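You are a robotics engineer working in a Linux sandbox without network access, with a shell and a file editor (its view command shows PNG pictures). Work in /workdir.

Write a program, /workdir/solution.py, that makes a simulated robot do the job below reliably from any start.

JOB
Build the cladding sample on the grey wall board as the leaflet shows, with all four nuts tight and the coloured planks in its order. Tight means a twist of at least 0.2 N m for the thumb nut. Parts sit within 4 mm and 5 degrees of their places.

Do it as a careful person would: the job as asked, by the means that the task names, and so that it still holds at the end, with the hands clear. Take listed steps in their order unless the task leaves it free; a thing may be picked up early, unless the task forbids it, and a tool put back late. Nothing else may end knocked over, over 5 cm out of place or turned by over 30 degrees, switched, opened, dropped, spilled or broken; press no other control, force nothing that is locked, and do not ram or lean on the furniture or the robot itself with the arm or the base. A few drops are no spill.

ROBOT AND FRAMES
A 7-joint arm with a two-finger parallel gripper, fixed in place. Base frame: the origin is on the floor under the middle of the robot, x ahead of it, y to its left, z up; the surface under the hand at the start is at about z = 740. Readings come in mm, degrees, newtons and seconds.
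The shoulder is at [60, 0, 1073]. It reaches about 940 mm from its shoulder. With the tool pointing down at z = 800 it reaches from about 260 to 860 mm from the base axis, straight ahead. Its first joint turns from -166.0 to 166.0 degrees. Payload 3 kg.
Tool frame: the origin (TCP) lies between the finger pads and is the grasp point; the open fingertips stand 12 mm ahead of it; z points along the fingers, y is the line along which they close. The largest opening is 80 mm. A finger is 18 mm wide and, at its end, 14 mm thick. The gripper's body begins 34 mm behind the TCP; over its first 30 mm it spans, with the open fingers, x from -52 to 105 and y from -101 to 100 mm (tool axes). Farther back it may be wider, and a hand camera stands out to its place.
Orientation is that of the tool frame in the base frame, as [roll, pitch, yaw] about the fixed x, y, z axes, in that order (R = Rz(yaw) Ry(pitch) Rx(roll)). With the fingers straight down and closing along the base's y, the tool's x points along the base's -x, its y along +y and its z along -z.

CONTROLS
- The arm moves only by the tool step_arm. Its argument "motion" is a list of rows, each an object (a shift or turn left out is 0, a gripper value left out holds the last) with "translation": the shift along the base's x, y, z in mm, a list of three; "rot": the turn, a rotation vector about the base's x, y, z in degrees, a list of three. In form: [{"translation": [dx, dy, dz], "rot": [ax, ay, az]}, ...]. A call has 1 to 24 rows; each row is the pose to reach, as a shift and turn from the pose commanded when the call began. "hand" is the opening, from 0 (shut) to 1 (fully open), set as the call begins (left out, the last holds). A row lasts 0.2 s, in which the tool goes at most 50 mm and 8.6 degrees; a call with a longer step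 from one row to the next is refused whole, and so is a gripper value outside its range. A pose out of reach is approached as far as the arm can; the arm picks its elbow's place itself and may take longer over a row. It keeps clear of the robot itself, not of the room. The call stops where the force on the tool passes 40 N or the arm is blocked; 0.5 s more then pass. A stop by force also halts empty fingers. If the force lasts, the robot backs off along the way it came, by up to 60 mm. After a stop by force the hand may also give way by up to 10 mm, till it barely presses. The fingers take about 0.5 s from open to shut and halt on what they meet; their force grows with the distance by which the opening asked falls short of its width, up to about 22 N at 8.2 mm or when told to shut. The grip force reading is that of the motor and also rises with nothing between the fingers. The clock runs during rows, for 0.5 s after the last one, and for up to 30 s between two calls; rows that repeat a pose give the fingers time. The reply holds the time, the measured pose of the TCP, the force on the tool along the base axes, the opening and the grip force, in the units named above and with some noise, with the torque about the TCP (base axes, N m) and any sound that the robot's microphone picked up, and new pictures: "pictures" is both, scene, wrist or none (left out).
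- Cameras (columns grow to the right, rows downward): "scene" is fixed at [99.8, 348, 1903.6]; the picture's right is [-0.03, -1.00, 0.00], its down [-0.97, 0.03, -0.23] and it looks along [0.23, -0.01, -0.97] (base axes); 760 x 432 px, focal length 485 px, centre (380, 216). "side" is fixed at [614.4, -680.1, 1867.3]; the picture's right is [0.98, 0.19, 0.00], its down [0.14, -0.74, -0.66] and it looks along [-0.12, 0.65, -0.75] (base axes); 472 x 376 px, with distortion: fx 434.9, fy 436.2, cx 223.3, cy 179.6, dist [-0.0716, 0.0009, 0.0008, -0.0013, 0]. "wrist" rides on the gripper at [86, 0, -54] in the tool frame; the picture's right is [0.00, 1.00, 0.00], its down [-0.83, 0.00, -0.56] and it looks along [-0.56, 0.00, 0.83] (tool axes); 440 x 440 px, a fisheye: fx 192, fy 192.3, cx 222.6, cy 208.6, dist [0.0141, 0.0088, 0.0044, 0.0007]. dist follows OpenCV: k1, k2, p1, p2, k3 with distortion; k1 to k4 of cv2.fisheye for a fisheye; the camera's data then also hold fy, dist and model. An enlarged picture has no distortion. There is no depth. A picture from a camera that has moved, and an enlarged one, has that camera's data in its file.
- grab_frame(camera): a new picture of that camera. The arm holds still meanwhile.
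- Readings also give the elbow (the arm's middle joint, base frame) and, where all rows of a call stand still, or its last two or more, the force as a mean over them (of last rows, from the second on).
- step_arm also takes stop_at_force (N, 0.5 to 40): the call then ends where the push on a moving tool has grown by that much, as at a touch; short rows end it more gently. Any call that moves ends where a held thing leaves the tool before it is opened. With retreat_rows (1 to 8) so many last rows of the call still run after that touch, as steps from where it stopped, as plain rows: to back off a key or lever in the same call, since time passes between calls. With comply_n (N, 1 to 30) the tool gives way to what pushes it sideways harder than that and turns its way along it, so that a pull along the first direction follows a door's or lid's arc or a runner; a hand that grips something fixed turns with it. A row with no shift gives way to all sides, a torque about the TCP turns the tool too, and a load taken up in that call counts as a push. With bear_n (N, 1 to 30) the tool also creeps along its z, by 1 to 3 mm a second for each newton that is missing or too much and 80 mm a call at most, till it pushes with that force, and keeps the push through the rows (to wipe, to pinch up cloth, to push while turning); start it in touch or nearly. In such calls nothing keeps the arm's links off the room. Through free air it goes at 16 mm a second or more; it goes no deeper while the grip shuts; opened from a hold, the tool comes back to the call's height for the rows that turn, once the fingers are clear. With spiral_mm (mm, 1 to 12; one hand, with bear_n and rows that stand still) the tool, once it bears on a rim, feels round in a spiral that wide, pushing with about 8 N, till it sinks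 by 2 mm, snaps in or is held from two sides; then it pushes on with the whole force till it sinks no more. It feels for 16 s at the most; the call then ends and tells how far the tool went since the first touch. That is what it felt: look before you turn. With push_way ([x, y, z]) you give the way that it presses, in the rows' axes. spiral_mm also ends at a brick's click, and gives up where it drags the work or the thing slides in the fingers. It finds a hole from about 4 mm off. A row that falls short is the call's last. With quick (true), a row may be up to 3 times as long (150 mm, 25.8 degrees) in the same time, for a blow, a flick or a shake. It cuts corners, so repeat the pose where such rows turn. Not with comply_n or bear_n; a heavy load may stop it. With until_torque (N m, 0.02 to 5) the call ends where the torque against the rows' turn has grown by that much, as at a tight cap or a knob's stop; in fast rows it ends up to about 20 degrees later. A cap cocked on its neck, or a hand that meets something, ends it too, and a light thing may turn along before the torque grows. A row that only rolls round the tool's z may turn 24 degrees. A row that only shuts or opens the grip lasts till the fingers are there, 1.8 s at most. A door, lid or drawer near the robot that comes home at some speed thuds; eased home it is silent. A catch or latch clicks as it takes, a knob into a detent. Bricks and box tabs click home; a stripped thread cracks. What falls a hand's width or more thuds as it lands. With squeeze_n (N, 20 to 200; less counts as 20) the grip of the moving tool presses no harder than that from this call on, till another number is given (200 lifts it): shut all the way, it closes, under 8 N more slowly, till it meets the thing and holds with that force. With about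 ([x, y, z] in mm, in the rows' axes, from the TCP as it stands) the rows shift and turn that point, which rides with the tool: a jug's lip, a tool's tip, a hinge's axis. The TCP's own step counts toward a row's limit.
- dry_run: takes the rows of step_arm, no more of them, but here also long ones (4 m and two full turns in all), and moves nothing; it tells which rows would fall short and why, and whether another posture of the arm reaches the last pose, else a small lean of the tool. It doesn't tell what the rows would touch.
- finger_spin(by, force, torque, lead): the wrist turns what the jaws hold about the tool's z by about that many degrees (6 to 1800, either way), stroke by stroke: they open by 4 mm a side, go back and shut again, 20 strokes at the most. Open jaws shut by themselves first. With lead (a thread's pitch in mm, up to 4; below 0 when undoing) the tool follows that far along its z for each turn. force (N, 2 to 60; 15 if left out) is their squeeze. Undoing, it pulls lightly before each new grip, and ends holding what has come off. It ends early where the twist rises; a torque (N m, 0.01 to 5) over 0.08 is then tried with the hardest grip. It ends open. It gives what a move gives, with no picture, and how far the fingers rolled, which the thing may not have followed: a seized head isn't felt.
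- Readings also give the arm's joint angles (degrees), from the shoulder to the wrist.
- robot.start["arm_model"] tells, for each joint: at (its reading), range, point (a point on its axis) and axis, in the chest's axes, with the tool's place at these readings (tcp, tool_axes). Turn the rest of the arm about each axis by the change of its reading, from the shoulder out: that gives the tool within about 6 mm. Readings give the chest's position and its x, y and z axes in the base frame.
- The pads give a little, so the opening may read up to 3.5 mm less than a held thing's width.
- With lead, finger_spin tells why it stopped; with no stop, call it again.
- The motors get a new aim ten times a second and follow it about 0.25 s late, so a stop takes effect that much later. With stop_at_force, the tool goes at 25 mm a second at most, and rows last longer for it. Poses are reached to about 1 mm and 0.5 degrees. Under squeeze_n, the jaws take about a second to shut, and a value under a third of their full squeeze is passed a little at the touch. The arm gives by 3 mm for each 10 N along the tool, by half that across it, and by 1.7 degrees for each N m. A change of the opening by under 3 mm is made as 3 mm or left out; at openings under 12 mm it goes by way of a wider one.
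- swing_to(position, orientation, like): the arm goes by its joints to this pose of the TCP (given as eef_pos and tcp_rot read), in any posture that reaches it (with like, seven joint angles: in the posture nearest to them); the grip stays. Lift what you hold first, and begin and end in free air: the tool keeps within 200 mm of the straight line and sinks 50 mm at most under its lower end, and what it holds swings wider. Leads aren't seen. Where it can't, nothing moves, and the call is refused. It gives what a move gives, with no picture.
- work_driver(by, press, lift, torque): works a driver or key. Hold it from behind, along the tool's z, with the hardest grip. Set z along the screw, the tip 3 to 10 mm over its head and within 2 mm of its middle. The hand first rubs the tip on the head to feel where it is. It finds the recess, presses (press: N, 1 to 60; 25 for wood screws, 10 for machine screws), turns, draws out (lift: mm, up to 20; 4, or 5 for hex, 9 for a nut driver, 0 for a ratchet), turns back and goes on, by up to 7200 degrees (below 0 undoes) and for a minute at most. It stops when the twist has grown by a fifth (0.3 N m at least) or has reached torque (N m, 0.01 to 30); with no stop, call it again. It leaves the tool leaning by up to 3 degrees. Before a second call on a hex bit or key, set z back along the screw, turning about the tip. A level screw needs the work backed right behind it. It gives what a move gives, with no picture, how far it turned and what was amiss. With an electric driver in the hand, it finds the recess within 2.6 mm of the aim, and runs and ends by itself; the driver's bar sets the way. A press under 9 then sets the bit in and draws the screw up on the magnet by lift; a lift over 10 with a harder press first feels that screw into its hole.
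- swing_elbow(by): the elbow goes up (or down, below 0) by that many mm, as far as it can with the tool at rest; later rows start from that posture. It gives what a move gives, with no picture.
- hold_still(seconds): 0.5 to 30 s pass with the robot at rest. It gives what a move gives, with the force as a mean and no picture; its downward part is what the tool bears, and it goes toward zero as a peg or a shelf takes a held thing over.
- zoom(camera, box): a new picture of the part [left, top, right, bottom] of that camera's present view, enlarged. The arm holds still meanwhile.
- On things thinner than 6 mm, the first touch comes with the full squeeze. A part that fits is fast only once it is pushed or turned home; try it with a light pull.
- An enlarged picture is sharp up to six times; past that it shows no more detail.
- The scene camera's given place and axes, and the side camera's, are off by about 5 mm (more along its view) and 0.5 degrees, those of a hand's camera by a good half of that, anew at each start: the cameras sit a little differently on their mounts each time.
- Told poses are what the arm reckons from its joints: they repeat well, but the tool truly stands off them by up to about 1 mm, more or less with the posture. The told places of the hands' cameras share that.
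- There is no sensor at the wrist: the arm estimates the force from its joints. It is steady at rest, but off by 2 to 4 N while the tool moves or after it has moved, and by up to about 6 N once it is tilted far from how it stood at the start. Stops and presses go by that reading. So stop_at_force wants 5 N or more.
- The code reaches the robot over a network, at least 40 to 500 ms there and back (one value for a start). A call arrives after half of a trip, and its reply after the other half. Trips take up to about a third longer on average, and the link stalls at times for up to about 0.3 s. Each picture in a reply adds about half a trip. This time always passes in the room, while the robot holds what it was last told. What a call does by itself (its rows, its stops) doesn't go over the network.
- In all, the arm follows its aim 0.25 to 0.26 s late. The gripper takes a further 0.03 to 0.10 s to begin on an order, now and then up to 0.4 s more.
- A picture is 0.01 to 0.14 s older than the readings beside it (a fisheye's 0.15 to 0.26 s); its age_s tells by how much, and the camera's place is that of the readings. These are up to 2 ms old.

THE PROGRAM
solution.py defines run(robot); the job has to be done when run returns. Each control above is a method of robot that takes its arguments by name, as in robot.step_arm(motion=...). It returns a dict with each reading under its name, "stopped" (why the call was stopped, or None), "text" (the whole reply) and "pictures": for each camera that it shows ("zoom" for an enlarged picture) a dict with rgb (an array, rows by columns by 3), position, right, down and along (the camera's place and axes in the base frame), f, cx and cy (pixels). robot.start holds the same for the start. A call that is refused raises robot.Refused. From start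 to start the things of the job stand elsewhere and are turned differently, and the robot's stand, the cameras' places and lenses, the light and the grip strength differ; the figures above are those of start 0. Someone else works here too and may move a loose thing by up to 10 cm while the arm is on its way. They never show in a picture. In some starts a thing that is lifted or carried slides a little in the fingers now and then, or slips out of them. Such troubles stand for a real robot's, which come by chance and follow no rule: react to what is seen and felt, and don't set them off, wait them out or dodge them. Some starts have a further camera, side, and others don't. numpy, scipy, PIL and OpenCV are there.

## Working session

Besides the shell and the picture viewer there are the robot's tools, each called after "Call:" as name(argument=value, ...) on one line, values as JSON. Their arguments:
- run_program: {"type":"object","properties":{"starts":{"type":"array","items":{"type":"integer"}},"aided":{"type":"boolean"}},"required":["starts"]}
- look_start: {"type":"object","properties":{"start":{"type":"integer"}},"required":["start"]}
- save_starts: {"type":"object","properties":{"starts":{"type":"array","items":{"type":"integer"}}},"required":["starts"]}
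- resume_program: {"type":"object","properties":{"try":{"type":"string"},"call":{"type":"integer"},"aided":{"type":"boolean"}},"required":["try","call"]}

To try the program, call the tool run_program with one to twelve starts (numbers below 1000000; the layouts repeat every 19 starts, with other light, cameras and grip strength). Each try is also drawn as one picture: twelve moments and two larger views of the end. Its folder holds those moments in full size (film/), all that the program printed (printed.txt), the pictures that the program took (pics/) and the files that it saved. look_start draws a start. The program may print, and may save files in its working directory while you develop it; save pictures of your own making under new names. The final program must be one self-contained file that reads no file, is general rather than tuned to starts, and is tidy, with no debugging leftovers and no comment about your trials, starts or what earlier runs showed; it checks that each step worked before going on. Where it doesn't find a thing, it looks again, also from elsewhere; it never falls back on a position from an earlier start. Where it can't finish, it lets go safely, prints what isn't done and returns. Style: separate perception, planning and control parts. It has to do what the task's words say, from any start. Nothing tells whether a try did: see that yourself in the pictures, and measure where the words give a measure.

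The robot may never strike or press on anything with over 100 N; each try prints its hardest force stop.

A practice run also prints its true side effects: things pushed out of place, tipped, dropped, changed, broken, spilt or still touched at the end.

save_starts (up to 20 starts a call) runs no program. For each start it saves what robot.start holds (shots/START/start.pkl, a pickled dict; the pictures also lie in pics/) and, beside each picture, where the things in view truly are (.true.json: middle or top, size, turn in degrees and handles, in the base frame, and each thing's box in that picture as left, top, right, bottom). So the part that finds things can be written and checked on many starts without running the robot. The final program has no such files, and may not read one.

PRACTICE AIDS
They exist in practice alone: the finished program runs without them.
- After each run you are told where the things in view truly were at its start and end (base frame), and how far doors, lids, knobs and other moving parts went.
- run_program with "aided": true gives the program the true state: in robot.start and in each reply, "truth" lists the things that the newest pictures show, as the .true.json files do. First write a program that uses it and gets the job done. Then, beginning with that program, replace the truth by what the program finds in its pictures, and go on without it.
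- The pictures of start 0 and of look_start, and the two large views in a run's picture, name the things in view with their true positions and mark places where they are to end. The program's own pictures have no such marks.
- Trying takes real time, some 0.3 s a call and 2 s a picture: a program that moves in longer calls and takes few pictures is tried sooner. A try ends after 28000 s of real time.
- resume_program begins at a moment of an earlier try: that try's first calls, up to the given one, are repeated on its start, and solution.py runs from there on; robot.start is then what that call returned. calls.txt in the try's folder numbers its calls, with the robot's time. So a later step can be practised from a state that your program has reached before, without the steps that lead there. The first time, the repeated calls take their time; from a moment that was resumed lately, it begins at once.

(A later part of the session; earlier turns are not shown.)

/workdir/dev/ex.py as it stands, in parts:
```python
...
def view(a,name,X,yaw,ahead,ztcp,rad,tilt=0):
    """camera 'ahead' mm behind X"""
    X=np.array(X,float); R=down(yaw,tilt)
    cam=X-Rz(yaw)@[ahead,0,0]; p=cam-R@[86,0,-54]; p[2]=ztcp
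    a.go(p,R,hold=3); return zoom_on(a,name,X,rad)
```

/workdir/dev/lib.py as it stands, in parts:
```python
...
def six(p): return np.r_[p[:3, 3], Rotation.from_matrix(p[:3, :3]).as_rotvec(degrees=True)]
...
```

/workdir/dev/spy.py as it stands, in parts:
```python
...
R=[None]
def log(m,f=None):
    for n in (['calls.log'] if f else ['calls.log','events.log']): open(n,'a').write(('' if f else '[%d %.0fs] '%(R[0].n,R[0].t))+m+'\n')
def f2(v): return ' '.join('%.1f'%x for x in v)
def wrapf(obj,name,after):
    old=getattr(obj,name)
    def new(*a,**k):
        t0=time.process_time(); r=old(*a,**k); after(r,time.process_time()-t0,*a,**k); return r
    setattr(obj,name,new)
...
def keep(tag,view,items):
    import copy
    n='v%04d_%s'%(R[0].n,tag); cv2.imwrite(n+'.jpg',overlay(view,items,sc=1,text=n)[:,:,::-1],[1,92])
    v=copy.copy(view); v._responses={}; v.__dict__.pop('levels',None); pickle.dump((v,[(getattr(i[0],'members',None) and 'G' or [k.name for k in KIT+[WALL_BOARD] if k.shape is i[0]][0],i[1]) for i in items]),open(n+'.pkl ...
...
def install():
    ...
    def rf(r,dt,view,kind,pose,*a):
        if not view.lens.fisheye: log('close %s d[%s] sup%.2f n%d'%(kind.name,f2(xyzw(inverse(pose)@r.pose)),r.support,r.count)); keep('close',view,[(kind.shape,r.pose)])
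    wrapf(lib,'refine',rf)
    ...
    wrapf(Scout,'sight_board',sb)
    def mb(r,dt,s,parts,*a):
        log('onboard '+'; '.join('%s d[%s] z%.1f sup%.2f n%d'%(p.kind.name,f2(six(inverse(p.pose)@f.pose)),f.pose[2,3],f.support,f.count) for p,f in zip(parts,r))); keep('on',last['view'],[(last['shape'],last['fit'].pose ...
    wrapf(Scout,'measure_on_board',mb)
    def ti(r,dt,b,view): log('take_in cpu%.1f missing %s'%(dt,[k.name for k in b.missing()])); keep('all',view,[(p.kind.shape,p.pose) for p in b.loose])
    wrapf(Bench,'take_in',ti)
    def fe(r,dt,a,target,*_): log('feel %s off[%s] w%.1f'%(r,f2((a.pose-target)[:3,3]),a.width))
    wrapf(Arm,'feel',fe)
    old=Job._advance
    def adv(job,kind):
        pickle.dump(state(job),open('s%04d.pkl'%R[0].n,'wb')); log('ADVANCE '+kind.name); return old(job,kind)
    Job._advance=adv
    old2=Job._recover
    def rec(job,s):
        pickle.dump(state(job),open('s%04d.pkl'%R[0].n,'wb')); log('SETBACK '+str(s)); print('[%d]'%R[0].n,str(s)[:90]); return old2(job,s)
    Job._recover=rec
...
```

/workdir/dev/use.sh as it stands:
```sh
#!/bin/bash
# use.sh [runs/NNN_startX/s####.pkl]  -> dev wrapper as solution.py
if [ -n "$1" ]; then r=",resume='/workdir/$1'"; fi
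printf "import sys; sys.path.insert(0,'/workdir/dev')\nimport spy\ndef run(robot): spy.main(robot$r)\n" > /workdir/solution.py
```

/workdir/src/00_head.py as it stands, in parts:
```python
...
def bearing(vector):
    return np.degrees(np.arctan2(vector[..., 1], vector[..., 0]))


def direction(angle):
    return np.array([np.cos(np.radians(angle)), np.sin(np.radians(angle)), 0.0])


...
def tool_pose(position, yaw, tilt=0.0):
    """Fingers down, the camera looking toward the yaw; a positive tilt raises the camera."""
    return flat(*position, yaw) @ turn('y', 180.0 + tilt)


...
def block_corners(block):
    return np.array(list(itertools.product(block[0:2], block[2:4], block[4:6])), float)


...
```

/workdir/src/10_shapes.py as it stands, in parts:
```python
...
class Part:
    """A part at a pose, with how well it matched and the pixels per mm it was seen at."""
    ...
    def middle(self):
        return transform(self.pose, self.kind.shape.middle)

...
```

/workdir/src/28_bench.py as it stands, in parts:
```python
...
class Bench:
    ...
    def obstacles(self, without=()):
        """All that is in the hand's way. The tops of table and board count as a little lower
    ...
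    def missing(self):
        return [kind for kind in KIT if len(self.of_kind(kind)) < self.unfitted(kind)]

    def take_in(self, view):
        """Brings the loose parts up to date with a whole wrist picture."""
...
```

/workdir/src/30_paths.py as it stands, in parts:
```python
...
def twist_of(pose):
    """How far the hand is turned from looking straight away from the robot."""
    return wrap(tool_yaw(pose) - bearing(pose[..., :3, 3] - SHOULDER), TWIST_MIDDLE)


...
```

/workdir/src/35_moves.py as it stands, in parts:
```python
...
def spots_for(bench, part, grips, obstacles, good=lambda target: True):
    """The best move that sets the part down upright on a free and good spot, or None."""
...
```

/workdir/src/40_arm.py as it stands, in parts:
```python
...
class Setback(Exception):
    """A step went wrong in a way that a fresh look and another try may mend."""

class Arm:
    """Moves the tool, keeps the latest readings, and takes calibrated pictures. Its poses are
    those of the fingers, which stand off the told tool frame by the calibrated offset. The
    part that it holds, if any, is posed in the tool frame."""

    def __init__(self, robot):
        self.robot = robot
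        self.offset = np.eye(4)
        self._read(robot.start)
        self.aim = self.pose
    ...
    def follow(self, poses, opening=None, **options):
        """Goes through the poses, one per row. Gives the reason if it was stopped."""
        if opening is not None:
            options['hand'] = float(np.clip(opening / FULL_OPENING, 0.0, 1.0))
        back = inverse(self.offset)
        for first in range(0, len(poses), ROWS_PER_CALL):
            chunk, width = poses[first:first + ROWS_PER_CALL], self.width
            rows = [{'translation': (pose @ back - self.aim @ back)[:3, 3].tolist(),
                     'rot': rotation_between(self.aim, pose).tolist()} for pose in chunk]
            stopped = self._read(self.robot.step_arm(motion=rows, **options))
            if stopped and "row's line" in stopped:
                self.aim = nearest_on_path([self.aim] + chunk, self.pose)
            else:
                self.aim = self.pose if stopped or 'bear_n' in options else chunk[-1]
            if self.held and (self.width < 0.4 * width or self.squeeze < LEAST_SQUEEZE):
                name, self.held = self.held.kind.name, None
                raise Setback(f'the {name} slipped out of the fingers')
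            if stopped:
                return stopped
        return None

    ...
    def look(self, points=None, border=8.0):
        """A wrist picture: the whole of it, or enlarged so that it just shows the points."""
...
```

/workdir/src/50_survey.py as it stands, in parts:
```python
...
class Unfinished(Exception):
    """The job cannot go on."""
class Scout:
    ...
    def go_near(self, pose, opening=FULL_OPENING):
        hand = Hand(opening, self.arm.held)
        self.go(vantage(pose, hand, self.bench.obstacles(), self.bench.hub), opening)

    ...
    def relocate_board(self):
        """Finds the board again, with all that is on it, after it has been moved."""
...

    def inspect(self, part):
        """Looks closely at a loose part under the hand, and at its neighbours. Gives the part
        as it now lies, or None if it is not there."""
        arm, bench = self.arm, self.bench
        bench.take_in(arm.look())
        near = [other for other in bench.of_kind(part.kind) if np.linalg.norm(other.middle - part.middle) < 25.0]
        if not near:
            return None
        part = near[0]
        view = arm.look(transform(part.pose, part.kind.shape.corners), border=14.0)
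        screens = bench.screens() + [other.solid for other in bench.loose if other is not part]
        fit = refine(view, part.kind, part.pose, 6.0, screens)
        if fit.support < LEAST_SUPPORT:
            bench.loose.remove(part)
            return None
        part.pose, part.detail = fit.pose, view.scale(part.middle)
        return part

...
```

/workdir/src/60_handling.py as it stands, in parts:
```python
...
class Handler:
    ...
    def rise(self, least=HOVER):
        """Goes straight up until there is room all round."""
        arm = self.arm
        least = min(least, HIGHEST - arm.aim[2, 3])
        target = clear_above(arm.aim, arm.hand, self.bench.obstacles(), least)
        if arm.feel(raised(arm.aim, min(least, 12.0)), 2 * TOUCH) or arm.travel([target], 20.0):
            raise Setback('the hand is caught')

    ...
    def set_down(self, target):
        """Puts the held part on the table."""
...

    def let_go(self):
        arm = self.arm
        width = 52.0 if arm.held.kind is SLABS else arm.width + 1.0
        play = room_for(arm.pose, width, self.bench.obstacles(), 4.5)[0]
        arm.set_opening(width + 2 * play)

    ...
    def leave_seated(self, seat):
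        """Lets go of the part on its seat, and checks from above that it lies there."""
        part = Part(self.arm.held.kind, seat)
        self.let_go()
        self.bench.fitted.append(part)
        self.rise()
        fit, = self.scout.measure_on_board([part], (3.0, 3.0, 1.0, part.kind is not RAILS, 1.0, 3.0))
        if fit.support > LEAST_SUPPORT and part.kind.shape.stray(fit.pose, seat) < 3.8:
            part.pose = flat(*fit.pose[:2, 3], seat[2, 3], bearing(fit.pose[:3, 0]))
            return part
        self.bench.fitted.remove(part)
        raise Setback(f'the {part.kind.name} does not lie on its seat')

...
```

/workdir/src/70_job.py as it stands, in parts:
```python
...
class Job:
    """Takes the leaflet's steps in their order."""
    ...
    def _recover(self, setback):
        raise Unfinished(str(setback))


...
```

Call:
resume_program(try="026_start20", call=595)

```text
start 20: the program ran to its end; ended at 1228 s after 88 calls; force stops 0; side effects: none; picture: runs/027_start20/film.png
truly, at the start (base frame, mm): wall board middle [460.0, 444.0, 767.0], turned -52.0 degrees; thermal pad middle [324.0, 671.0, 745.0], turned -81.0 degrees; wall bracket middle [29.0, 645.0, 764.0], turned -6.0 degrees; thermal pad middle [69.0, 486.0, 745.0], turned 6.0 degrees; wall bracket middle [163.0, 551.0, 764.0], turned -135.0 degrees; thermal pad middle [103.0, 727.0, 745.0], turned 157.0 degrees; wall bracket middle [177.0, 637.0, 764.0], turned -158.0 degrees; thermal pad middle [418.0, 763.0, 745.0], turned -145.0 degrees; wall bracket middle [304.0, 837.0, 764.0], turned 81.0 degrees; insulation slab middle [754.0, 66.0, 760.0], turned 35.0 degrees; carrier rail middle [279.0, 538.0, 752.0], turned 45.0 degrees; carrier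 rail middle [535.0, 244.0, 752.0], turned 46.0 degrees; white plank middle [657.0, 189.0, 750.0], turned -47.0 degrees; green plank middle [535.0, 94.0, 750.0], turned -49.0 degrees; red plank middle [770.0, 291.0, 750.0], turned -11.0 degrees; black plank middle [611.0, 124.0, 750.0], turned -43.0 degrees
truly, at the end (base frame, mm): wall board middle [464.0, 443.0, 767.0], turned -53.0 degrees; wall bracket middle [578.0, 417.0, 794.0], turned -53.0 degrees; thermal pad middle [589.0, 425.0, 765.0], turned -53.0 degrees; wall bracket middle [459.0, 326.0, 794.0], turned 129.0 degrees; thermal pad middle [339.0, 460.0, 765.0], turned 128.0 degrees; wall bracket middle [350.0, 468.0, 794.0], turned 126.0 degrees; thermal pad middle [448.0, 317.0, 765.0], turned 128.0 degrees; wall bracket middle [469.0, 560.0, 794.0], turned -53.0 degrees; insulation slab middle [465.0, 442.0, 780.0], turned 127.0 degrees; carrier rail middle [500.0, 469.0, 822.0], turned 128.0 degrees; carrier rail middle [428.0, 415.0, 822.0], turned 128.0 degrees; white plank middle [403.0, 521.0, 830.0], turned -143.0 degrees; green plank middle [444.0, 469.0, 830.0], turned 37.0 degrees; red plank middle [484.0, 417.0, 830.0], turned 37.0 degrees; black plank middle [524.0, 363.0, 830.0], turned 37.0 degrees; thumb nut middle [596.0, 431.0, 782.0], turned 125.0 degrees
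calls 683 real 217 cpu 10
```

```bash
cd /workdir; d=runs/027_start20; grep -E 'inhand|onboard|feel True|SETB' $d/events.log | cut -c1-110 | head -32; python3 - <<'E'
import cv2
im=cv2.imread('/workdir/runs/027_start20/film.png'); print(im.shape); h=im.shape[0]
cv2.imwrite('/tmp/a.png',im[int(h*0.55):])
E
```

```text
[607 1107s] inhand rail d[-0.9 -0.2 0.1 0.0 -0.2 0.2] sup0.72 n656 cpu0.5
[614 1118s] onboard rail d[-1.0 -0.2 0.5 -0.0 0.4 0.2] z50.5 sup0.81 n900
[625 1136s] inhand white plank d[-0.0 -0.0 1.0 -0.0 0.0 -0.2] sup0.83 n234 cpu0.2
[631 1145s] onboard white plank d[-0.1 -0.2 -0.6 0.1 0.0 -0.2] z59.4 sup0.98 n258
[642 1163s] inhand green plank d[-0.0 0.0 0.9 0.0 0.0 0.0] sup0.85 n234 cpu0.2
[648 1173s] onboard green plank d[-0.6 0.4 -1.2 0.1 -0.1 0.3] z58.8 sup0.97 n258
[659 1190s] inhand red plank d[-0.7 -0.0 0.5 0.0 -0.3 0.1] sup0.86 n235 cpu0.2
[665 1199s] onboard red plank d[-0.3 -0.0 -0.3 -0.0 -0.1 0.2] z59.7 sup0.96 n258
[676 1216s] inhand black plank d[-0.8 0.0 2.0 0.0 0.2 0.0] sup0.88 n234 cpu0.2
[682 1226s] onboard black plank d[-0.1 0.0 -0.8 -0.1 -0.1 -0.2] z59.2 sup0.95 n258
(1000, 1280, 3)
```

View /tmp/a.png

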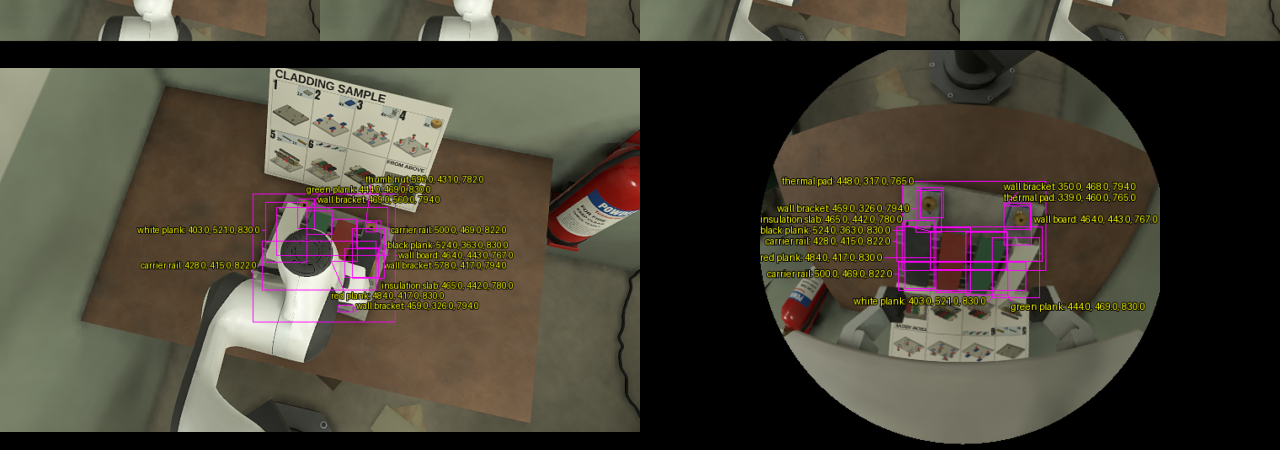

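```bash
cd /workdir; python3 - <<'E'
p='/workdir/src/40_arm.py'; s=open(p).read()
s=s.replace('''class Arm:
''','''class Mislaid(Setback):
    """A part has come to lie somewhere near the given pose, in whatever way."""

    def __init__(self, message, part):
        super().__init__(message)
        self.part = part


class Arm:
''',1)
s=s.replace("""                name, self.held = self.held.kind.name, None
                raise Setback(f'the {name} slipped out of the fingers')""","""                part, self.held = Part(self.held.kind, self.pose @ self.held.pose), None
                raise Mislaid(f'the {part.kind.name} slipped out of the fingers', part)""")
open(p,'w').write(s)

p='/workdir/src/60_handling.py'; s=open(p).read()
s=s.replace("""        raise Setback(f'the {part.kind.name} does not lie on its seat')""","""        raise Mislaid(f'the {part.kind.name} does not lie on its seat', Part(part.kind, self.bench.board @ seat))""")
s=s.replace("""    def let_go(self):""","""    def put_aside(self):
        \"\"\"Sets the held part down on the nearest free spot.\"\"\"
        arm = self.arm
        self.rise(25.0)
        part = Part(arm.held.kind, arm.aim @ arm.held.pose)
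        move = spots_for(self.bench, part, [Grip(arm.aim, arm.width, 4.5, 0.0)], self.bench.obstacles())
        if move is None:
            raise Unfinished(f'there is no room to set the {part.kind.name} down')
        self.set_down(move.target)

    def let_go(self):""")
open(p,'w').write(s)

p='/workdir/src/50_survey.py'; s=open(p).read()
s=s.replace("""    def inspect(self, part):""","""    def look_round(self, point):
        \"\"\"Whole and enlarged pictures of what lies about this point, from several sides.\"\"\"
        arm, pairs = self.arm, []
        away = bearing(point - SHOULDER)
        for twist in sorted((-70.0, 10.0, 90.0, 150.0), key=lambda angle: abs(angle - twist_of(arm.aim))):
            spot = point + 10.0 * direction(away + twist)
            self.go_near(tool_pose((*spot[:2], TABLE_Z + 190.0), away + twist))
            pairs.append((arm.look(), arm.look(point + block_corners((-90, 90, -90, 90, 0, 40)))))
        return pairs

    def inspect(self, part):""")
open(p,'w').write(s)

p='/workdir/src/70_job.py'; s=open(p).read()
s=s.replace("""        raise Unfinished(str(setback))
""","""        \"\"\"Frees the hand, and takes a fresh look at the bench.\"\"\"
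        for _ in range(4):
            try:
                if self.arm.held:
                    self.handler.put_aside()
                self.handler.rise()
                self.bench.take_in(self.arm.look())
                if isinstance(setback, Mislaid):
                    for whole, close in self.scout.look_round(np.r_[setback.part.middle[:2], TABLE_Z + 10.0]):
                        self.bench.take_in(whole)
                    if setback.part.kind in self.bench.missing():
                        raise Unfinished(str(setback))
                if 'board' in str(setback):
                    self.scout.relocate_board()
                return
            except Setback as other:
                setback = other
        raise Unfinished(str(setback))
""")
open(p,'w').write(s)

p='/workdir/dev/spy.py'; s=open(p).read()
s=s.replace("""    old=Job._advance
""","""    def lr(r,dt,s,point):
        for i,(a,b) in enumerate(r): keep('round%da'%i,a,[]); keep('round%db'%i,b,[])
        log('round at %s'%f2(point))
    wrapf(Scout,'look_round',lr)
    old=Job._advance
""")
s=s.replace("""if not view.lens.fisheye: log('close""","""if sys._getframe(2).f_code.co_name=='inspect': log('close""")
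s=s.replace("log('SETBACK '+str(s));","log('SETBACK '+str(s)+(' at '+f2(six(s.part.pose)) if isinstance(s,Mislaid) else ''));")
s=s.replace("print('[%d]'%R[0].n,str(s)[:90]); ","")
open(p,'w').write(s)
E
dev/use.sh; python3 -c "
import sys; sys.path.insert(0,'dev'); import spy"
```

```text
(no output)
```

Call:
run_program(starts=[38,39,40,41,42,43,44,45,46,47,48,49])

```text
start 38: the program ran to its end; ended at 221 s after 124 calls; force stops 6, the hardest at 40 N; side effects: none; picture: runs/028_start38/film.png
truly, at the start (base frame, mm): wall board middle [455.0, 371.0, 767.0], turned -45.0 degrees; thermal pad middle [216.0, 516.0, 745.0], turned -14.0 degrees; wall bracket middle [127.0, 456.0, 764.0], turned -12.0 degrees; thermal pad middle [16.0, 616.0, 745.0], turned 151.0 degrees; wall bracket middle [333.0, 703.0, 764.0], turned -177.0 degrees; thermal pad middle [158.0, 725.0, 745.0], turned 119.0 degrees; wall bracket middle [91.0, 656.0, 764.0], turned 29.0 degrees; thermal pad middle [160.0, 585.0, 745.0], turned -117.0 degrees; wall bracket middle [268.0, 600.0, 764.0], turned 40.0 degrees; insulation slab middle [714.0, -63.0, 760.0], turned -116.0 degrees; carrier rail middle [257.0, 458.0, 752.0], turned 47.0 degrees; carrier rail middle [567.0, 203.0, 752.0], turned 48.0 degrees; white plank middle [655.0, 123.0, 750.0], turned -50.0 degrees; green plank middle [476.0, 20.0, 750.0], turned -52.0 degrees; red plank middle [734.0, 201.0, 750.0], turned 149.0 degrees; black plank middle [580.0, 60.0, 750.0], turned -41.0 degrees
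truly, at the end (base frame, mm): wall board middle [455.0, 371.0, 767.0], turned -45.0 degrees; thermal pad middle [455.0, 498.0, 765.0], turned -45.0 degrees; wall bracket middle [127.0, 456.0, 764.0], turned -12.0 degrees; thermal pad middle [16.0, 616.0, 745.0], turned 151.0 degrees; wall bracket middle [333.0, 703.0, 764.0], turned -177.0 degrees; thermal pad middle [158.0, 725.0, 745.0], turned 119.0 degrees; wall bracket middle [91.0, 656.0, 764.0], turned 29.0 degrees; thermal pad middle [328.0, 373.0, 765.0], turned 135.0 degrees; wall bracket middle [268.0, 600.0, 764.0], turned 40.0 degrees; insulation slab middle [714.0, -63.0, 760.0], turned -116.0 degrees; carrier rail middle [257.0, 458.0, 752.0], turned 47.0 degrees; carrier rail middle [567.0, 203.0, 752.0], turned 48.0 degrees; white plank middle [655.0, 123.0, 750.0], turned -50.0 degrees; green plank middle [476.0, 20.0, 750.0], turned -52.0 degrees; red plank middle [734.0, 201.0, 750.0], turned 149.0 degrees; black plank middle [580.0, 60.0, 750.0], turned -41.0 degrees
EXC Unfinished('a pad could not be fitted')
calls 124 real 302 cpu 40

start 39: the program ran to its end; ended at 1126 s after 631 calls; force stops 0; side effects: none; picture: runs/028_start39/film.png
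truly, at the start (base frame, mm): wall board middle [460.0, 444.0, 767.0], turned -52.0 degrees; thermal pad middle [324.0, 671.0, 745.0], turned -81.0 degrees; wall bracket middle [29.0, 645.0, 764.0], turned -6.0 degrees; thermal pad middle [69.0, 486.0, 745.0], turned 6.0 degrees; wall bracket middle [163.0, 551.0, 764.0], turned -135.0 degrees; thermal pad middle [104.0, 727.0, 745.0], turned 157.0 degrees; wall bracket middle [178.0, 636.0, 764.0], turned -158.0 degrees; thermal pad middle [418.0, 763.0, 745.0], turned -145.0 degrees; wall bracket middle [304.0, 837.0, 764.0], turned 81.0 degrees; insulation slab middle [754.0, 66.0, 760.0], turned 35.0 degrees; carrier rail middle [279.0, 538.0, 752.0], turned 45.0 degrees; carrier rail middle [535.0, 244.0, 752.0], turned 46.0 degrees; white plank middle [657.0, 189.0, 750.0], turned -47.0 degrees; green plank middle [535.0, 94.0, 750.0], turned -49.0 degrees; red plank middle [771.0, 291.0, 750.0], turned -11.0 degrees; black plank middle [611.0, 124.0, 750.0], turned -43.0 degrees
truly, at the end (base frame, mm): wall board middle [461.0, 443.0, 767.0], turned -52.0 degrees; thermal pad middle [476.0, 568.0, 765.0], turned -53.0 degrees; wall bracket middle [575.0, 417.0, 794.0], turned -53.0 degrees; thermal pad middle [585.0, 426.0, 765.0], turned -52.0 degrees; wall bracket middle [456.0, 326.0, 794.0], turned 127.0 degrees; thermal pad middle [335.0, 460.0, 765.0], turned 127.0 degrees; wall bracket middle [345.0, 468.0, 794.0], turned 128.0 degrees; thermal pad middle [445.0, 318.0, 765.0], turned 127.0 degrees; wall bracket middle [465.0, 560.0, 794.0], turned -52.0 degrees; insulation slab middle [460.0, 443.0, 780.0], turned 128.0 degrees; carrier rail middle [497.0, 470.0, 822.0], turned 128.0 degrees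; carrier rail middle [424.0, 416.0, 822.0], turned 128.0 degrees; white plank middle [399.0, 522.0, 830.0], turned -143.0 degrees; green plank middle [441.0, 470.0, 830.0], turned 37.0 degrees; red plank middle [480.0, 418.0, 830.0], turned 37.0 degrees; black plank middle [521.0, 364.0, 830.0], turned 38.0 degrees
calls 631 real 2113 cpu 57

start 40: the program ran to its end; ended at 1195 s after 634 calls; force stops 1, the hardest at 40 N; side effects: none; picture: runs/028_start40/film.png
truly, at the start (base frame, mm): wall board middle [475.0, 389.0, 767.0], turned -43.0 degrees; thermal pad middle [224.0, 311.0, 745.0], turned -119.0 degrees; wall bracket middle [74.0, 527.0, 764.0], turned 115.0 degrees; thermal pad middle [237.0, 546.0, 745.0], turned -57.0 degrees; wall bracket middle [311.0, 809.0, 764.0], turned 8.0 degrees; thermal pad middle [344.0, 614.0, 745.0], turned 147.0 degrees; wall bracket middle [153.0, 422.0, 764.0], turned 27.0 degrees; thermal pad middle [297.0, 687.0, 745.0], turned 173.0 degrees; wall bracket middle [162.0, 620.0, 764.0], turned -116.0 degrees; insulation slab middle [707.0, 13.0, 760.0], turned 44.0 degrees; carrier rail middle [335.0, 524.0, 752.0], turned 45.0 degrees; carrier rail middle [556.0, 204.0, 752.0], turned 43.0 degrees; white plank middle [636.0, 126.0, 750.0], turned -39.0 degrees; green plank middle [572.0, 51.0, 750.0], turned -47.0 degrees; red plank middle [829.0, 295.0, 750.0], turned 8.0 degrees; black plank middle [832.0, 11.0, 750.0], turned -144.0 degrees
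truly, at the end (base frame, mm): wall board middle [473.0, 388.0, 767.0], turned -43.0 degrees; thermal pad middle [347.0, 386.0, 765.0], turned 137.0 degrees; wall bracket middle [356.0, 395.0, 794.0], turned 137.0 degrees; thermal pad middle [469.0, 515.0, 765.0], turned -43.0 degrees; wall bracket middle [591.0, 381.0, 794.0], turned -44.0 degrees; thermal pad middle [478.0, 262.0, 765.0], turned 137.0 degrees; wall bracket middle [460.0, 504.0, 794.0], turned -43.0 degrees; thermal pad middle [600.0, 391.0, 765.0], turned -43.0 degrees; wall bracket middle [487.0, 272.0, 794.0], turned 137.0 degrees; insulation slab middle [473.0, 388.0, 780.0], turned 136.0 degrees; carrier rail middle [442.0, 355.0, 822.0], turned -43.0 degrees; carrier rail middle [504.0, 421.0, 822.0], turned 137.0 degrees; white plank middle [400.0, 457.0, 830.0], turned -133.0 degrees; green plank middle [449.0, 411.0, 830.0], turned 47.0 degrees; red plank middle [497.0, 365.0, 830.0], turned -133.0 degrees; black plank middle [545.0, 321.0, 830.0], turned -134.0 degrees
calls 634 real 2249 cpu 58

start 41: the program ran to its end; ended at 1178 s after 645 calls; force stops 0; side effects: none; picture: runs/028_start41/film.png
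truly, at the start (base frame, mm): wall board middle [437.0, 436.0, 767.0], turned -42.0 degrees; thermal pad middle [99.0, 471.0, 745.0], turned -44.0 degrees; wall bracket middle [87.0, 586.0, 764.0], turned 58.0 degrees; thermal pad middle [381.0, 793.0, 745.0], turned -120.0 degrees; wall bracket middle [164.0, 831.0, 764.0], turned -78.0 degrees; thermal pad middle [255.0, 599.0, 745.0], turned -53.0 degrees; wall bracket middle [181.0, 543.0, 764.0], turned -41.0 degrees; thermal pad middle [244.0, 773.0, 745.0], turned 35.0 degrees; wall bracket middle [127.0, 689.0, 764.0], turned 0.0 degrees; insulation slab middle [774.0, 76.0, 760.0], turned -160.0 degrees; carrier rail middle [279.0, 538.0, 752.0], turned 45.0 degrees; carrier rail middle [590.0, 293.0, 752.0], turned 41.0 degrees; white plank middle [655.0, 197.0, 750.0], turned -45.0 degrees; green plank middle [499.0, 98.0, 750.0], turned -53.0 degrees; red plank middle [832.0, 355.0, 750.0], turned -137.0 degrees; black plank middle [595.0, 137.0, 750.0], turned -45.0 degrees
truly, at the end (base frame, mm): wall board middle [436.0, 435.0, 767.0], turned -42.0 degrees; thermal pad middle [427.0, 562.0, 765.0], turned -41.0 degrees; wall bracket middle [418.0, 551.0, 794.0], turned -41.0 degrees; thermal pad middle [444.0, 309.0, 765.0], turned 138.0 degrees; wall bracket middle [318.0, 438.0, 794.0], turned 138.0 degrees; thermal pad middle [562.0, 442.0, 765.0], turned -42.0 degrees; wall bracket middle [453.0, 319.0, 794.0], turned 137.0 degrees; thermal pad middle [309.0, 428.0, 765.0], turned 138.0 degrees; wall bracket middle [553.0, 431.0, 794.0], turned -42.0 degrees; insulation slab middle [436.0, 435.0, 780.0], turned -42.0 degrees; carrier rail middle [465.0, 468.0, 822.0], turned 139.0 degrees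; carrier rail middle [406.0, 402.0, 822.0], turned 139.0 degrees; white plank middle [360.0, 501.0, 830.0], turned -132.0 degrees; green plank middle [410.0, 458.0, 830.0], turned 48.0 degrees; red plank middle [459.0, 414.0, 830.0], turned -132.0 degrees; black plank middle [510.0, 369.0, 830.0], turned 48.0 degrees
calls 645 real 2241 cpu 60

start 42: the program ran to its end; ended at 214 s after 110 calls; force stops 0; side effects: none; picture: runs/028_start42/film.png
truly, at the start (base frame, mm): wall board middle [436.0, 406.0, 767.0], turned -42.0 degrees; thermal pad middle [164.0, 515.0, 745.0], turned 103.0 degrees; wall bracket middle [56.0, 511.0, 764.0], turned -125.0 degrees; thermal pad middle [243.0, 600.0, 745.0], turned 151.0 degrees; wall bracket middle [114.0, 682.0, 764.0], turned 44.0 degrees; thermal pad middle [316.0, 671.0, 745.0], turned 50.0 degrees; wall bracket middle [166.0, 784.0, 764.0], turned -112.0 degrees; thermal pad middle [212.0, 691.0, 745.0], turned 49.0 degrees; wall bracket middle [387.0, 813.0, 764.0], turned -145.0 degrees; insulation slab middle [732.0, 37.0, 760.0], turned -132.0 degrees; carrier rail middle [314.0, 553.0, 752.0], turned 48.0 degrees; carrier rail middle [554.0, 264.0, 752.0], turned 45.0 degrees; white plank middle [860.0, 352.0, 750.0], turned -35.0 degrees; green plank middle [529.0, 38.0, 750.0], turned -44.0 degrees; red plank middle [735.0, 277.0, 750.0], turned -64.0 degrees; black plank middle [671.0, 127.0, 750.0], turned -105.0 degrees
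truly, at the end (base frame, mm): wall board middle [436.0, 406.0, 767.0], turned -42.0 degrees; thermal pad middle [443.0, 280.0, 765.0], turned 137.0 degrees; wall bracket middle [56.0, 511.0, 764.0], turned -125.0 degrees; thermal pad middle [310.0, 401.0, 765.0], turned 138.0 degrees; wall bracket middle [114.0, 682.0, 764.0], turned 44.0 degrees; thermal pad middle [430.0, 533.0, 765.0], turned -42.0 degrees; wall bracket middle [166.0, 784.0, 764.0], turned -112.0 degrees; thermal pad middle [486.0, 474.0, 765.0], turned -22.0 degrees; wall bracket middle [387.0, 813.0, 764.0], turned -145.0 degrees; insulation slab middle [732.0, 37.0, 760.0], turned -132.0 degrees; carrier rail middle [314.0, 553.0, 752.0], turned 48.0 degrees; carrier rail middle [554.0, 264.0, 752.0], turned 45.0 degrees; white plank middle [860.0, 352.0, 750.0], turned -35.0 degrees; green plank middle [529.0, 38.0, 750.0], turned -44.0 degrees; red plank middle [735.0, 277.0, 750.0], turned -64.0 degrees; black plank middle [671.0, 127.0, 750.0], turned -105.0 degrees
EXC Unfinished('the pad slipped out of the fingers')
calls 110 real 286 cpu 29

start 43: the program ran to its end; ended at 122 s after 77 calls; force stops 0; side effects: none; picture: runs/028_start43/film.png
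truly, at the start (base frame, mm): wall board middle [573.0, 264.0, 767.0], turned -44.0 degrees; thermal pad middle [220.0, 565.0, 745.0], turned -5.0 degrees; wall bracket middle [264.0, 372.0, 764.0], turned -84.0 degrees; thermal pad middle [318.0, 480.0, 745.0], turned 86.0 degrees; wall bracket middle [100.0, 476.0, 764.0], turned -57.0 degrees; thermal pad middle [377.0, 430.0, 745.0], turned -47.0 degrees; wall bracket middle [522.0, 596.0, 764.0], turned 135.0 degrees; thermal pad middle [420.0, 726.0, 745.0], turned 34.0 degrees; wall bracket middle [392.0, 571.0, 764.0], turned 94.0 degrees; insulation slab middle [914.0, -33.0, 760.0], turned 37.0 degrees; carrier rail middle [442.0, 426.0, 752.0], turned 45.0 degrees; carrier rail middle [692.0, 117.0, 752.0], turned 46.0 degrees; white plank middle [789.0, 60.0, 750.0], turned -40.0 degrees; green plank middle [677.0, -92.0, 750.0], turned -81.0 degrees; red plank middle [913.0, 161.0, 750.0], turned -128.0 degrees; black plank middle [747.0, -2.0, 750.0], turned -47.0 degrees
truly, at the end (base frame, mm): wall board middle [573.0, 264.0, 767.0], turned -44.0 degrees; thermal pad middle [601.0, 327.0, 765.0], turned -36.0 degrees; wall bracket middle [264.0, 372.0, 764.0], turned -84.0 degrees; thermal pad middle [569.0, 391.0, 765.0], turned -44.0 degrees; wall bracket middle [100.0, 476.0, 764.0], turned -57.0 degrees; thermal pad middle [377.0, 430.0, 745.0], turned -47.0 degrees; wall bracket middle [522.0, 596.0, 764.0], turned 135.0 degrees; thermal pad middle [420.0, 726.0, 745.0], turned 34.0 degrees; wall bracket middle [392.0, 571.0, 764.0], turned 94.0 degrees; insulation slab middle [914.0, -33.0, 760.0], turned 37.0 degrees; carrier rail middle [442.0, 426.0, 752.0], turned 45.0 degrees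; carrier rail middle [692.0, 117.0, 752.0], turned 46.0 degrees; white plank middle [789.0, 60.0, 750.0], turned -40.0 degrees; green plank middle [677.0, -92.0, 750.0], turned -81.0 degrees; red plank middle [913.0, 161.0, 750.0], turned -128.0 degrees; black plank middle [747.0, -2.0, 750.0], turned -47.0 degrees
EXC Unfinished('the pad slipped out of the fingers')
calls 77 real 201 cpu 28

start 44: the program ran to its end; ended at 1269 s after 610 calls; force stops 0; side effects: none; picture: runs/028_start44/film.png
truly, at the start (base frame, mm): wall board middle [436.0, 344.0, 767.0], turned -43.0 degrees; thermal pad middle [189.0, 320.0, 745.0], turned 23.0 degrees; wall bracket middle [12.0, 513.0, 764.0], turned -173.0 degrees; thermal pad middle [91.0, 659.0, 745.0], turned 147.0 degrees; wall bracket middle [127.0, 496.0, 764.0], turned 146.0 degrees; thermal pad middle [316.0, 657.0, 745.0], turned -80.0 degrees; wall bracket middle [250.0, 563.0, 764.0], turned 177.0 degrees; thermal pad middle [230.0, 714.0, 745.0], turned -64.0 degrees; wall bracket middle [429.0, 717.0, 764.0], turned -37.0 degrees; insulation slab middle [725.0, -54.0, 760.0], turned -125.0 degrees; carrier rail middle [301.0, 471.0, 752.0], turned 47.0 degrees; carrier rail middle [572.0, 209.0, 752.0], turned 49.0 degrees; white plank middle [663.0, 111.0, 750.0], turned -56.0 degrees; green plank middle [477.0, 26.0, 750.0], turned -47.0 degrees; red plank middle [777.0, 228.0, 750.0], turned -133.0 degrees; black plank middle [610.0, 45.0, 750.0], turned -45.0 degrees
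truly, at the end (base frame, mm): wall board middle [436.0, 344.0, 767.0], turned -43.0 degrees; thermal pad middle [432.0, 470.0, 765.0], turned -44.0 degrees; wall bracket middle [450.0, 227.0, 794.0], turned 137.0 degrees; thermal pad middle [441.0, 217.0, 765.0], turned 137.0 degrees; wall bracket middle [423.0, 460.0, 795.0], turned -44.0 degrees; thermal pad middle [563.0, 346.0, 765.0], turned -44.0 degrees; wall bracket middle [319.0, 351.0, 794.0], turned 136.0 degrees; thermal pad middle [309.0, 341.0, 765.0], turned 136.0 degrees; wall bracket middle [553.0, 337.0, 794.0], turned -44.0 degrees; insulation slab middle [436.0, 344.0, 780.0], turned -43.0 degrees; carrier rail middle [467.0, 377.0, 822.0], turned 137.0 degrees; carrier rail middle [406.0, 311.0, 822.0], turned 137.0 degrees; white plank middle [364.0, 412.0, 830.0], turned -132.0 degrees; green plank middle [412.0, 367.0, 830.0], turned 47.0 degrees; red plank middle [461.0, 321.0, 830.0], turned -133.0 degrees; black plank middle [509.0, 275.0, 830.0], turned 47.0 degrees
calls 610 real 2632 cpu 58

start 45: the program ran to its end; ended at 1283 s after 705 calls; force stops 0; side effects: none; picture: runs/028_start45/film.png
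truly, at the start (base frame, mm): wall board middle [471.0, 421.0, 767.0], turned -46.0 degrees; thermal pad middle [145.0, 467.0, 745.0], turned 173.0 degrees; wall bracket middle [58.0, 535.0, 764.0], turned 161.0 degrees; thermal pad middle [-13.0, 603.0, 745.0], turned -79.0 degrees; wall bracket middle [113.0, 646.0, 764.0], turned -84.0 degrees; thermal pad middle [177.0, 562.0, 745.0], turned -51.0 degrees; wall bracket middle [199.0, 711.0, 764.0], turned 43.0 degrees; thermal pad middle [206.0, 820.0, 745.0], turned 150.0 degrees; wall bracket middle [314.0, 642.0, 764.0], turned -126.0 degrees; insulation slab middle [681.0, 53.0, 760.0], turned 45.0 degrees; carrier rail middle [304.0, 515.0, 752.0], turned 48.0 degrees; carrier rail middle [598.0, 292.0, 752.0], turned -136.0 degrees; white plank middle [825.0, 348.0, 750.0], turned 131.0 degrees; green plank middle [755.0, -3.0, 750.0], turned 38.0 degrees; red plank middle [745.0, 265.0, 750.0], turned -46.0 degrees; black plank middle [446.0, 117.0, 750.0], turned -45.0 degrees
truly, at the end (base frame, mm): wall board middle [470.0, 420.0, 767.0], turned -46.0 degrees; thermal pad middle [468.0, 293.0, 765.0], turned 134.0 degrees; wall bracket middle [353.0, 432.0, 794.0], turned 134.0 degrees; thermal pad middle [344.0, 422.0, 765.0], turned 134.0 degrees; wall bracket middle [461.0, 537.0, 794.0], turned -46.0 degrees; thermal pad middle [596.0, 417.0, 765.0], turned -46.0 degrees; wall bracket middle [587.0, 407.0, 794.0], turned -47.0 degrees; thermal pad middle [471.0, 547.0, 765.0], turned -46.0 degrees; wall bracket middle [478.0, 302.0, 794.0], turned 134.0 degrees; insulation slab middle [470.0, 420.0, 780.0], turned 134.0 degrees; carrier rail middle [437.0, 389.0, 822.0], turned -46.0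 degrees; carrier rail middle [502.0, 452.0, 822.0], turned -46.0 degrees; white plank middle [400.0, 492.0, 830.0], turned 44.0 degrees; green plank middle [445.0, 445.0, 830.0], turned 44.0 degrees; red plank middle [492.0, 398.0, 830.0], turned 44.0 degrees; black plank middle [537.0, 349.0, 830.0], turned -136.0 degrees
calls 705 real 2711 cpu 76

start 46: the program ran to its end; ended at 1162 s after 615 calls; force stops 0; side effects: none; picture: runs/028_start46/film.png
truly, at the start (base frame, mm): wall board middle [525.0, 368.0, 767.0], turned -41.0 degrees; thermal pad middle [170.0, 410.0, 745.0], turned 88.0 degrees; wall bracket middle [52.0, 574.0, 764.0], turned 67.0 degrees; thermal pad middle [288.0, 553.0, 745.0], turned 146.0 degrees; wall bracket middle [173.0, 533.0, 764.0], turned -127.0 degrees; thermal pad middle [291.0, 682.0, 745.0], turned 48.0 degrees; wall bracket middle [181.0, 647.0, 764.0], turned -2.0 degrees; thermal pad middle [469.0, 605.0, 745.0], turned 25.0 degrees; wall bracket middle [522.0, 726.0, 764.0], turned -14.0 degrees; insulation slab middle [779.0, -71.0, 760.0], turned -137.0 degrees; carrier rail middle [346.0, 462.0, 752.0], turned 42.0 degrees; carrier rail middle [618.0, 172.0, 752.0], turned 45.0 degrees; white plank middle [745.0, 105.0, 750.0], turned -43.0 degrees; green plank middle [588.0, -14.0, 750.0], turned -42.0 degrees; red plank middle [848.0, 196.0, 750.0], turned -86.0 degrees; black plank middle [660.0, 29.0, 750.0], turned -41.0 degrees
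truly, at the end (base frame, mm): wall board middle [525.0, 367.0, 767.0], turned -41.0 degrees; thermal pad middle [652.0, 375.0, 765.0], turned -41.0 degrees; wall bracket middle [643.0, 364.0, 794.0], turned -42.0 degrees; thermal pad middle [399.0, 360.0, 765.0], turned 139.0 degrees; wall bracket middle [408.0, 370.0, 794.0], turned 138.0 degrees; thermal pad middle [534.0, 241.0, 765.0], turned 139.0 degrees; wall bracket middle [508.0, 483.0, 795.0], turned -41.0 degrees; thermal pad middle [516.0, 494.0, 765.0], turned -41.0 degrees; wall bracket middle [543.0, 252.0, 794.0], turned 139.0 degrees; insulation slab middle [526.0, 367.0, 780.0], turned -42.0 degrees; carrier rail middle [496.0, 334.0, 822.0], turned 139.0 degrees; carrier rail middle [555.0, 402.0, 822.0], turned 139.0 degrees; white plank middle [451.0, 434.0, 830.0], turned -131.0 degrees; green plank middle [500.0, 390.0, 830.0], turned 49.0 degrees; red plank middle [550.0, 346.0, 830.0], turned -131.0 degrees; black plank middle [600.0, 302.0, 830.0], turned 49.0 degrees
calls 615 real 2314 cpu 65

start 47: the program ran to its end; ended at 1314 s after 684 calls; force stops 0; side effects: none; picture: runs/028_start47/film.png
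truly, at the start (base frame, mm): wall board middle [532.0, 409.0, 767.0], turned 52.0 degrees; thermal pad middle [204.0, 473.0, 745.0], turned -43.0 degrees; wall bracket middle [287.0, 530.0, 764.0], turned -165.0 degrees; thermal pad middle [271.0, 661.0, 745.0], turned -44.0 degrees; wall bracket middle [93.0, 581.0, 764.0], turned 159.0 degrees; thermal pad middle [449.0, 776.0, 745.0], turned 84.0 degrees; wall bracket middle [361.0, 590.0, 764.0], turned -120.0 degrees; thermal pad middle [472.0, 667.0, 745.0], turned -32.0 degrees; wall bracket middle [371.0, 712.0, 764.0], turned 47.0 degrees; insulation slab middle [857.0, 42.0, 760.0], turned -140.0 degrees; carrier rail middle [385.0, 503.0, 752.0], turned 45.0 degrees; carrier rail middle [660.0, 228.0, 752.0], turned 45.0 degrees; white plank middle [756.0, 164.0, 750.0], turned -53.0 degrees; green plank middle [638.0, 11.0, 750.0], turned 163.0 degrees; red plank middle [888.0, 306.0, 750.0], turned 60.0 degrees; black plank middle [696.0, 101.0, 750.0], turned -48.0 degrees
truly, at the end (base frame, mm): wall board middle [532.0, 409.0, 767.0], turned 52.0 degrees; thermal pad middle [546.0, 283.0, 765.0], turned -129.0 degrees; wall bracket middle [418.0, 386.0, 794.0], turned 52.0 degrees; thermal pad middle [658.0, 424.0, 765.0], turned -129.0 degrees; wall bracket middle [530.0, 527.0, 794.0], turned 52.0 degrees; thermal pad middle [407.0, 394.0, 765.0], turned 52.0 degrees; wall bracket middle [647.0, 432.0, 794.0], turned -128.0 degrees; thermal pad middle [519.0, 536.0, 765.0], turned 52.0 degrees; wall bracket middle [536.0, 292.0, 794.0], turned -128.0 degrees; insulation slab middle [533.0, 409.0, 780.0], turned -128.0 degrees; carrier rail middle [498.0, 438.0, 822.0], turned 51.0 degrees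; carrier rail middle [568.0, 381.0, 822.0], turned 52.0 degrees; white plank middle [595.0, 488.0, 830.0], turned 141.0 degrees; green plank middle [555.0, 436.0, 830.0], turned 141.0 degrees; red plank middle [514.0, 384.0, 830.0], turned 142.0 degrees; black plank middle [472.0, 331.0, 830.0], turned -39.0 degrees
calls 684 real 2385 cpu 94

start 48: the program ran to its end; ended at 405 s after 260 calls; force stops 0; side effects: none; picture: runs/028_start48/film.png
truly, at the start (base frame, mm): wall board middle [506.0, 347.0, 767.0], turned -45.0 degrees; thermal pad middle [210.0, 414.0, 745.0], turned 116.0 degrees; wall bracket middle [45.0, 536.0, 764.0], turned -176.0 degrees; thermal pad middle [123.0, 470.0, 745.0], turned 56.0 degrees; wall bracket middle [207.0, 539.0, 764.0], turned -13.0 degrees; thermal pad middle [388.0, 577.0, 745.0], turned 102.0 degrees; wall bracket middle [255.0, 665.0, 764.0], turned -158.0 degrees; thermal pad middle [237.0, 321.0, 745.0], turned 16.0 degrees; wall bracket middle [428.0, 687.0, 764.0], turned -53.0 degrees; insulation slab middle [768.0, -25.0, 760.0], turned 44.0 degrees; carrier rail middle [369.0, 465.0, 752.0], turned 44.0 degrees; carrier rail middle [635.0, 202.0, 752.0], turned 45.0 degrees; white plank middle [721.0, 119.0, 750.0], turned -41.0 degrees; green plank middle [592.0, 7.0, 750.0], turned -27.0 degrees; red plank middle [897.0, 197.0, 750.0], turned -60.0 degrees; black plank middle [669.0, 65.0, 750.0], turned -48.0 degrees
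truly, at the end (base frame, mm): wall board middle [506.0, 347.0, 767.0], turned -45.0 degrees; thermal pad middle [507.0, 221.0, 765.0], turned 135.0 degrees; wall bracket middle [515.0, 230.0, 794.0], turned 135.0 degrees; thermal pad middle [632.0, 347.0, 765.0], turned -45.0 degrees; wall bracket middle [496.0, 464.0, 794.0], turned -46.0 degrees; thermal pad middle [379.0, 348.0, 765.0], turned 135.0 degrees; wall bracket middle [389.0, 357.0, 794.0], turned 135.0 degrees; thermal pad middle [505.0, 474.0, 765.0], turned -45.0 degrees; wall bracket middle [622.0, 337.0, 794.0], turned -45.0 degrees; insulation slab middle [768.0, -25.0, 760.0], turned 44.0 degrees; carrier rail middle [369.0, 465.0, 752.0], turned 44.0 degrees; carrier rail middle [635.0, 202.0, 752.0], turned 45.0 degrees; white plank middle [721.0, 119.0, 750.0], turned -41.0 degrees; green plank middle [592.0, 7.0, 750.0], turned -27.0 degrees; red plank middle [897.0, 197.0, 750.0], turned -60.0 degrees; black plank middle [669.0, 65.0, 750.0], turned -48.0 degrees
EXC Unfinished('a thumb nut could not be fitted')
calls 260 real 606 cpu 45

start 49: the program ran to its end; ended at 487 s after 255 calls; force stops 0; side effects: none; picture: runs/028_start49/film.png
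truly, at the start (base frame, mm): wall board middle [521.0, 377.0, 767.0], turned -43.0 degrees; thermal pad middle [197.0, 560.0, 745.0], turned -175.0 degrees; wall bracket middle [136.0, 490.0, 764.0], turned 11.0 degrees; thermal pad middle [301.0, 289.0, 745.0], turned -55.0 degrees; wall bracket middle [262.0, 758.0, 764.0], turned -26.0 degrees; thermal pad middle [329.0, 543.0, 745.0], turned -38.0 degrees; wall bracket middle [248.0, 625.0, 764.0], turned 58.0 degrees; thermal pad middle [395.0, 627.0, 745.0], turned 90.0 degrees; wall bracket middle [490.0, 776.0, 764.0], turned -50.0 degrees; insulation slab middle [810.0, -45.0, 760.0], turned 51.0 degrees; carrier rail middle [350.0, 467.0, 752.0], turned 45.0 degrees; carrier rail middle [641.0, 221.0, 752.0], turned 47.0 degrees; white plank middle [711.0, 121.0, 750.0], turned -51.0 degrees; green plank middle [619.0, -3.0, 750.0], turned -44.0 degrees; red plank middle [837.0, 242.0, 750.0], turned -84.0 degrees; black plank middle [666.0, 66.0, 750.0], turned -45.0 degrees
truly, at the end (base frame, mm): wall board middle [521.0, 377.0, 767.0], turned -43.0 degrees; thermal pad middle [528.0, 251.0, 765.0], turned 137.0 degrees; wall bracket middle [507.0, 493.0, 794.0], turned -42.0 degrees; thermal pad middle [516.0, 504.0, 765.0], turned -42.0 degrees; wall bracket middle [639.0, 372.0, 794.0], turned -42.0 degrees; thermal pad middle [648.0, 382.0, 765.0], turned -43.0 degrees; wall bracket middle [367.0, 474.0, 789.0], turned 25.0 degrees; thermal pad middle [395.0, 373.0, 765.0], turned 137.0 degrees; wall bracket middle [403.0, 382.0, 794.0], turned 138.0 degrees; insulation slab middle [810.0, -45.0, 760.0], turned 51.0 degrees; carrier rail middle [350.0, 467.0, 752.0], turned 45.0 degrees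; carrier rail middle [641.0, 221.0, 752.0], turned 47.0 degrees; white plank middle [711.0, 121.0, 750.0], turned -51.0 degrees; green plank middle [619.0, -3.0, 750.0], turned -44.0 degrees; red plank middle [837.0, 242.0, 750.0], turned -84.0 degrees; black plank middle [666.0, 66.0, 750.0], turned -45.0 degrees
EXC Unfinished('a bracket cannot be found')
calls 255 real 691 cpu 87
```

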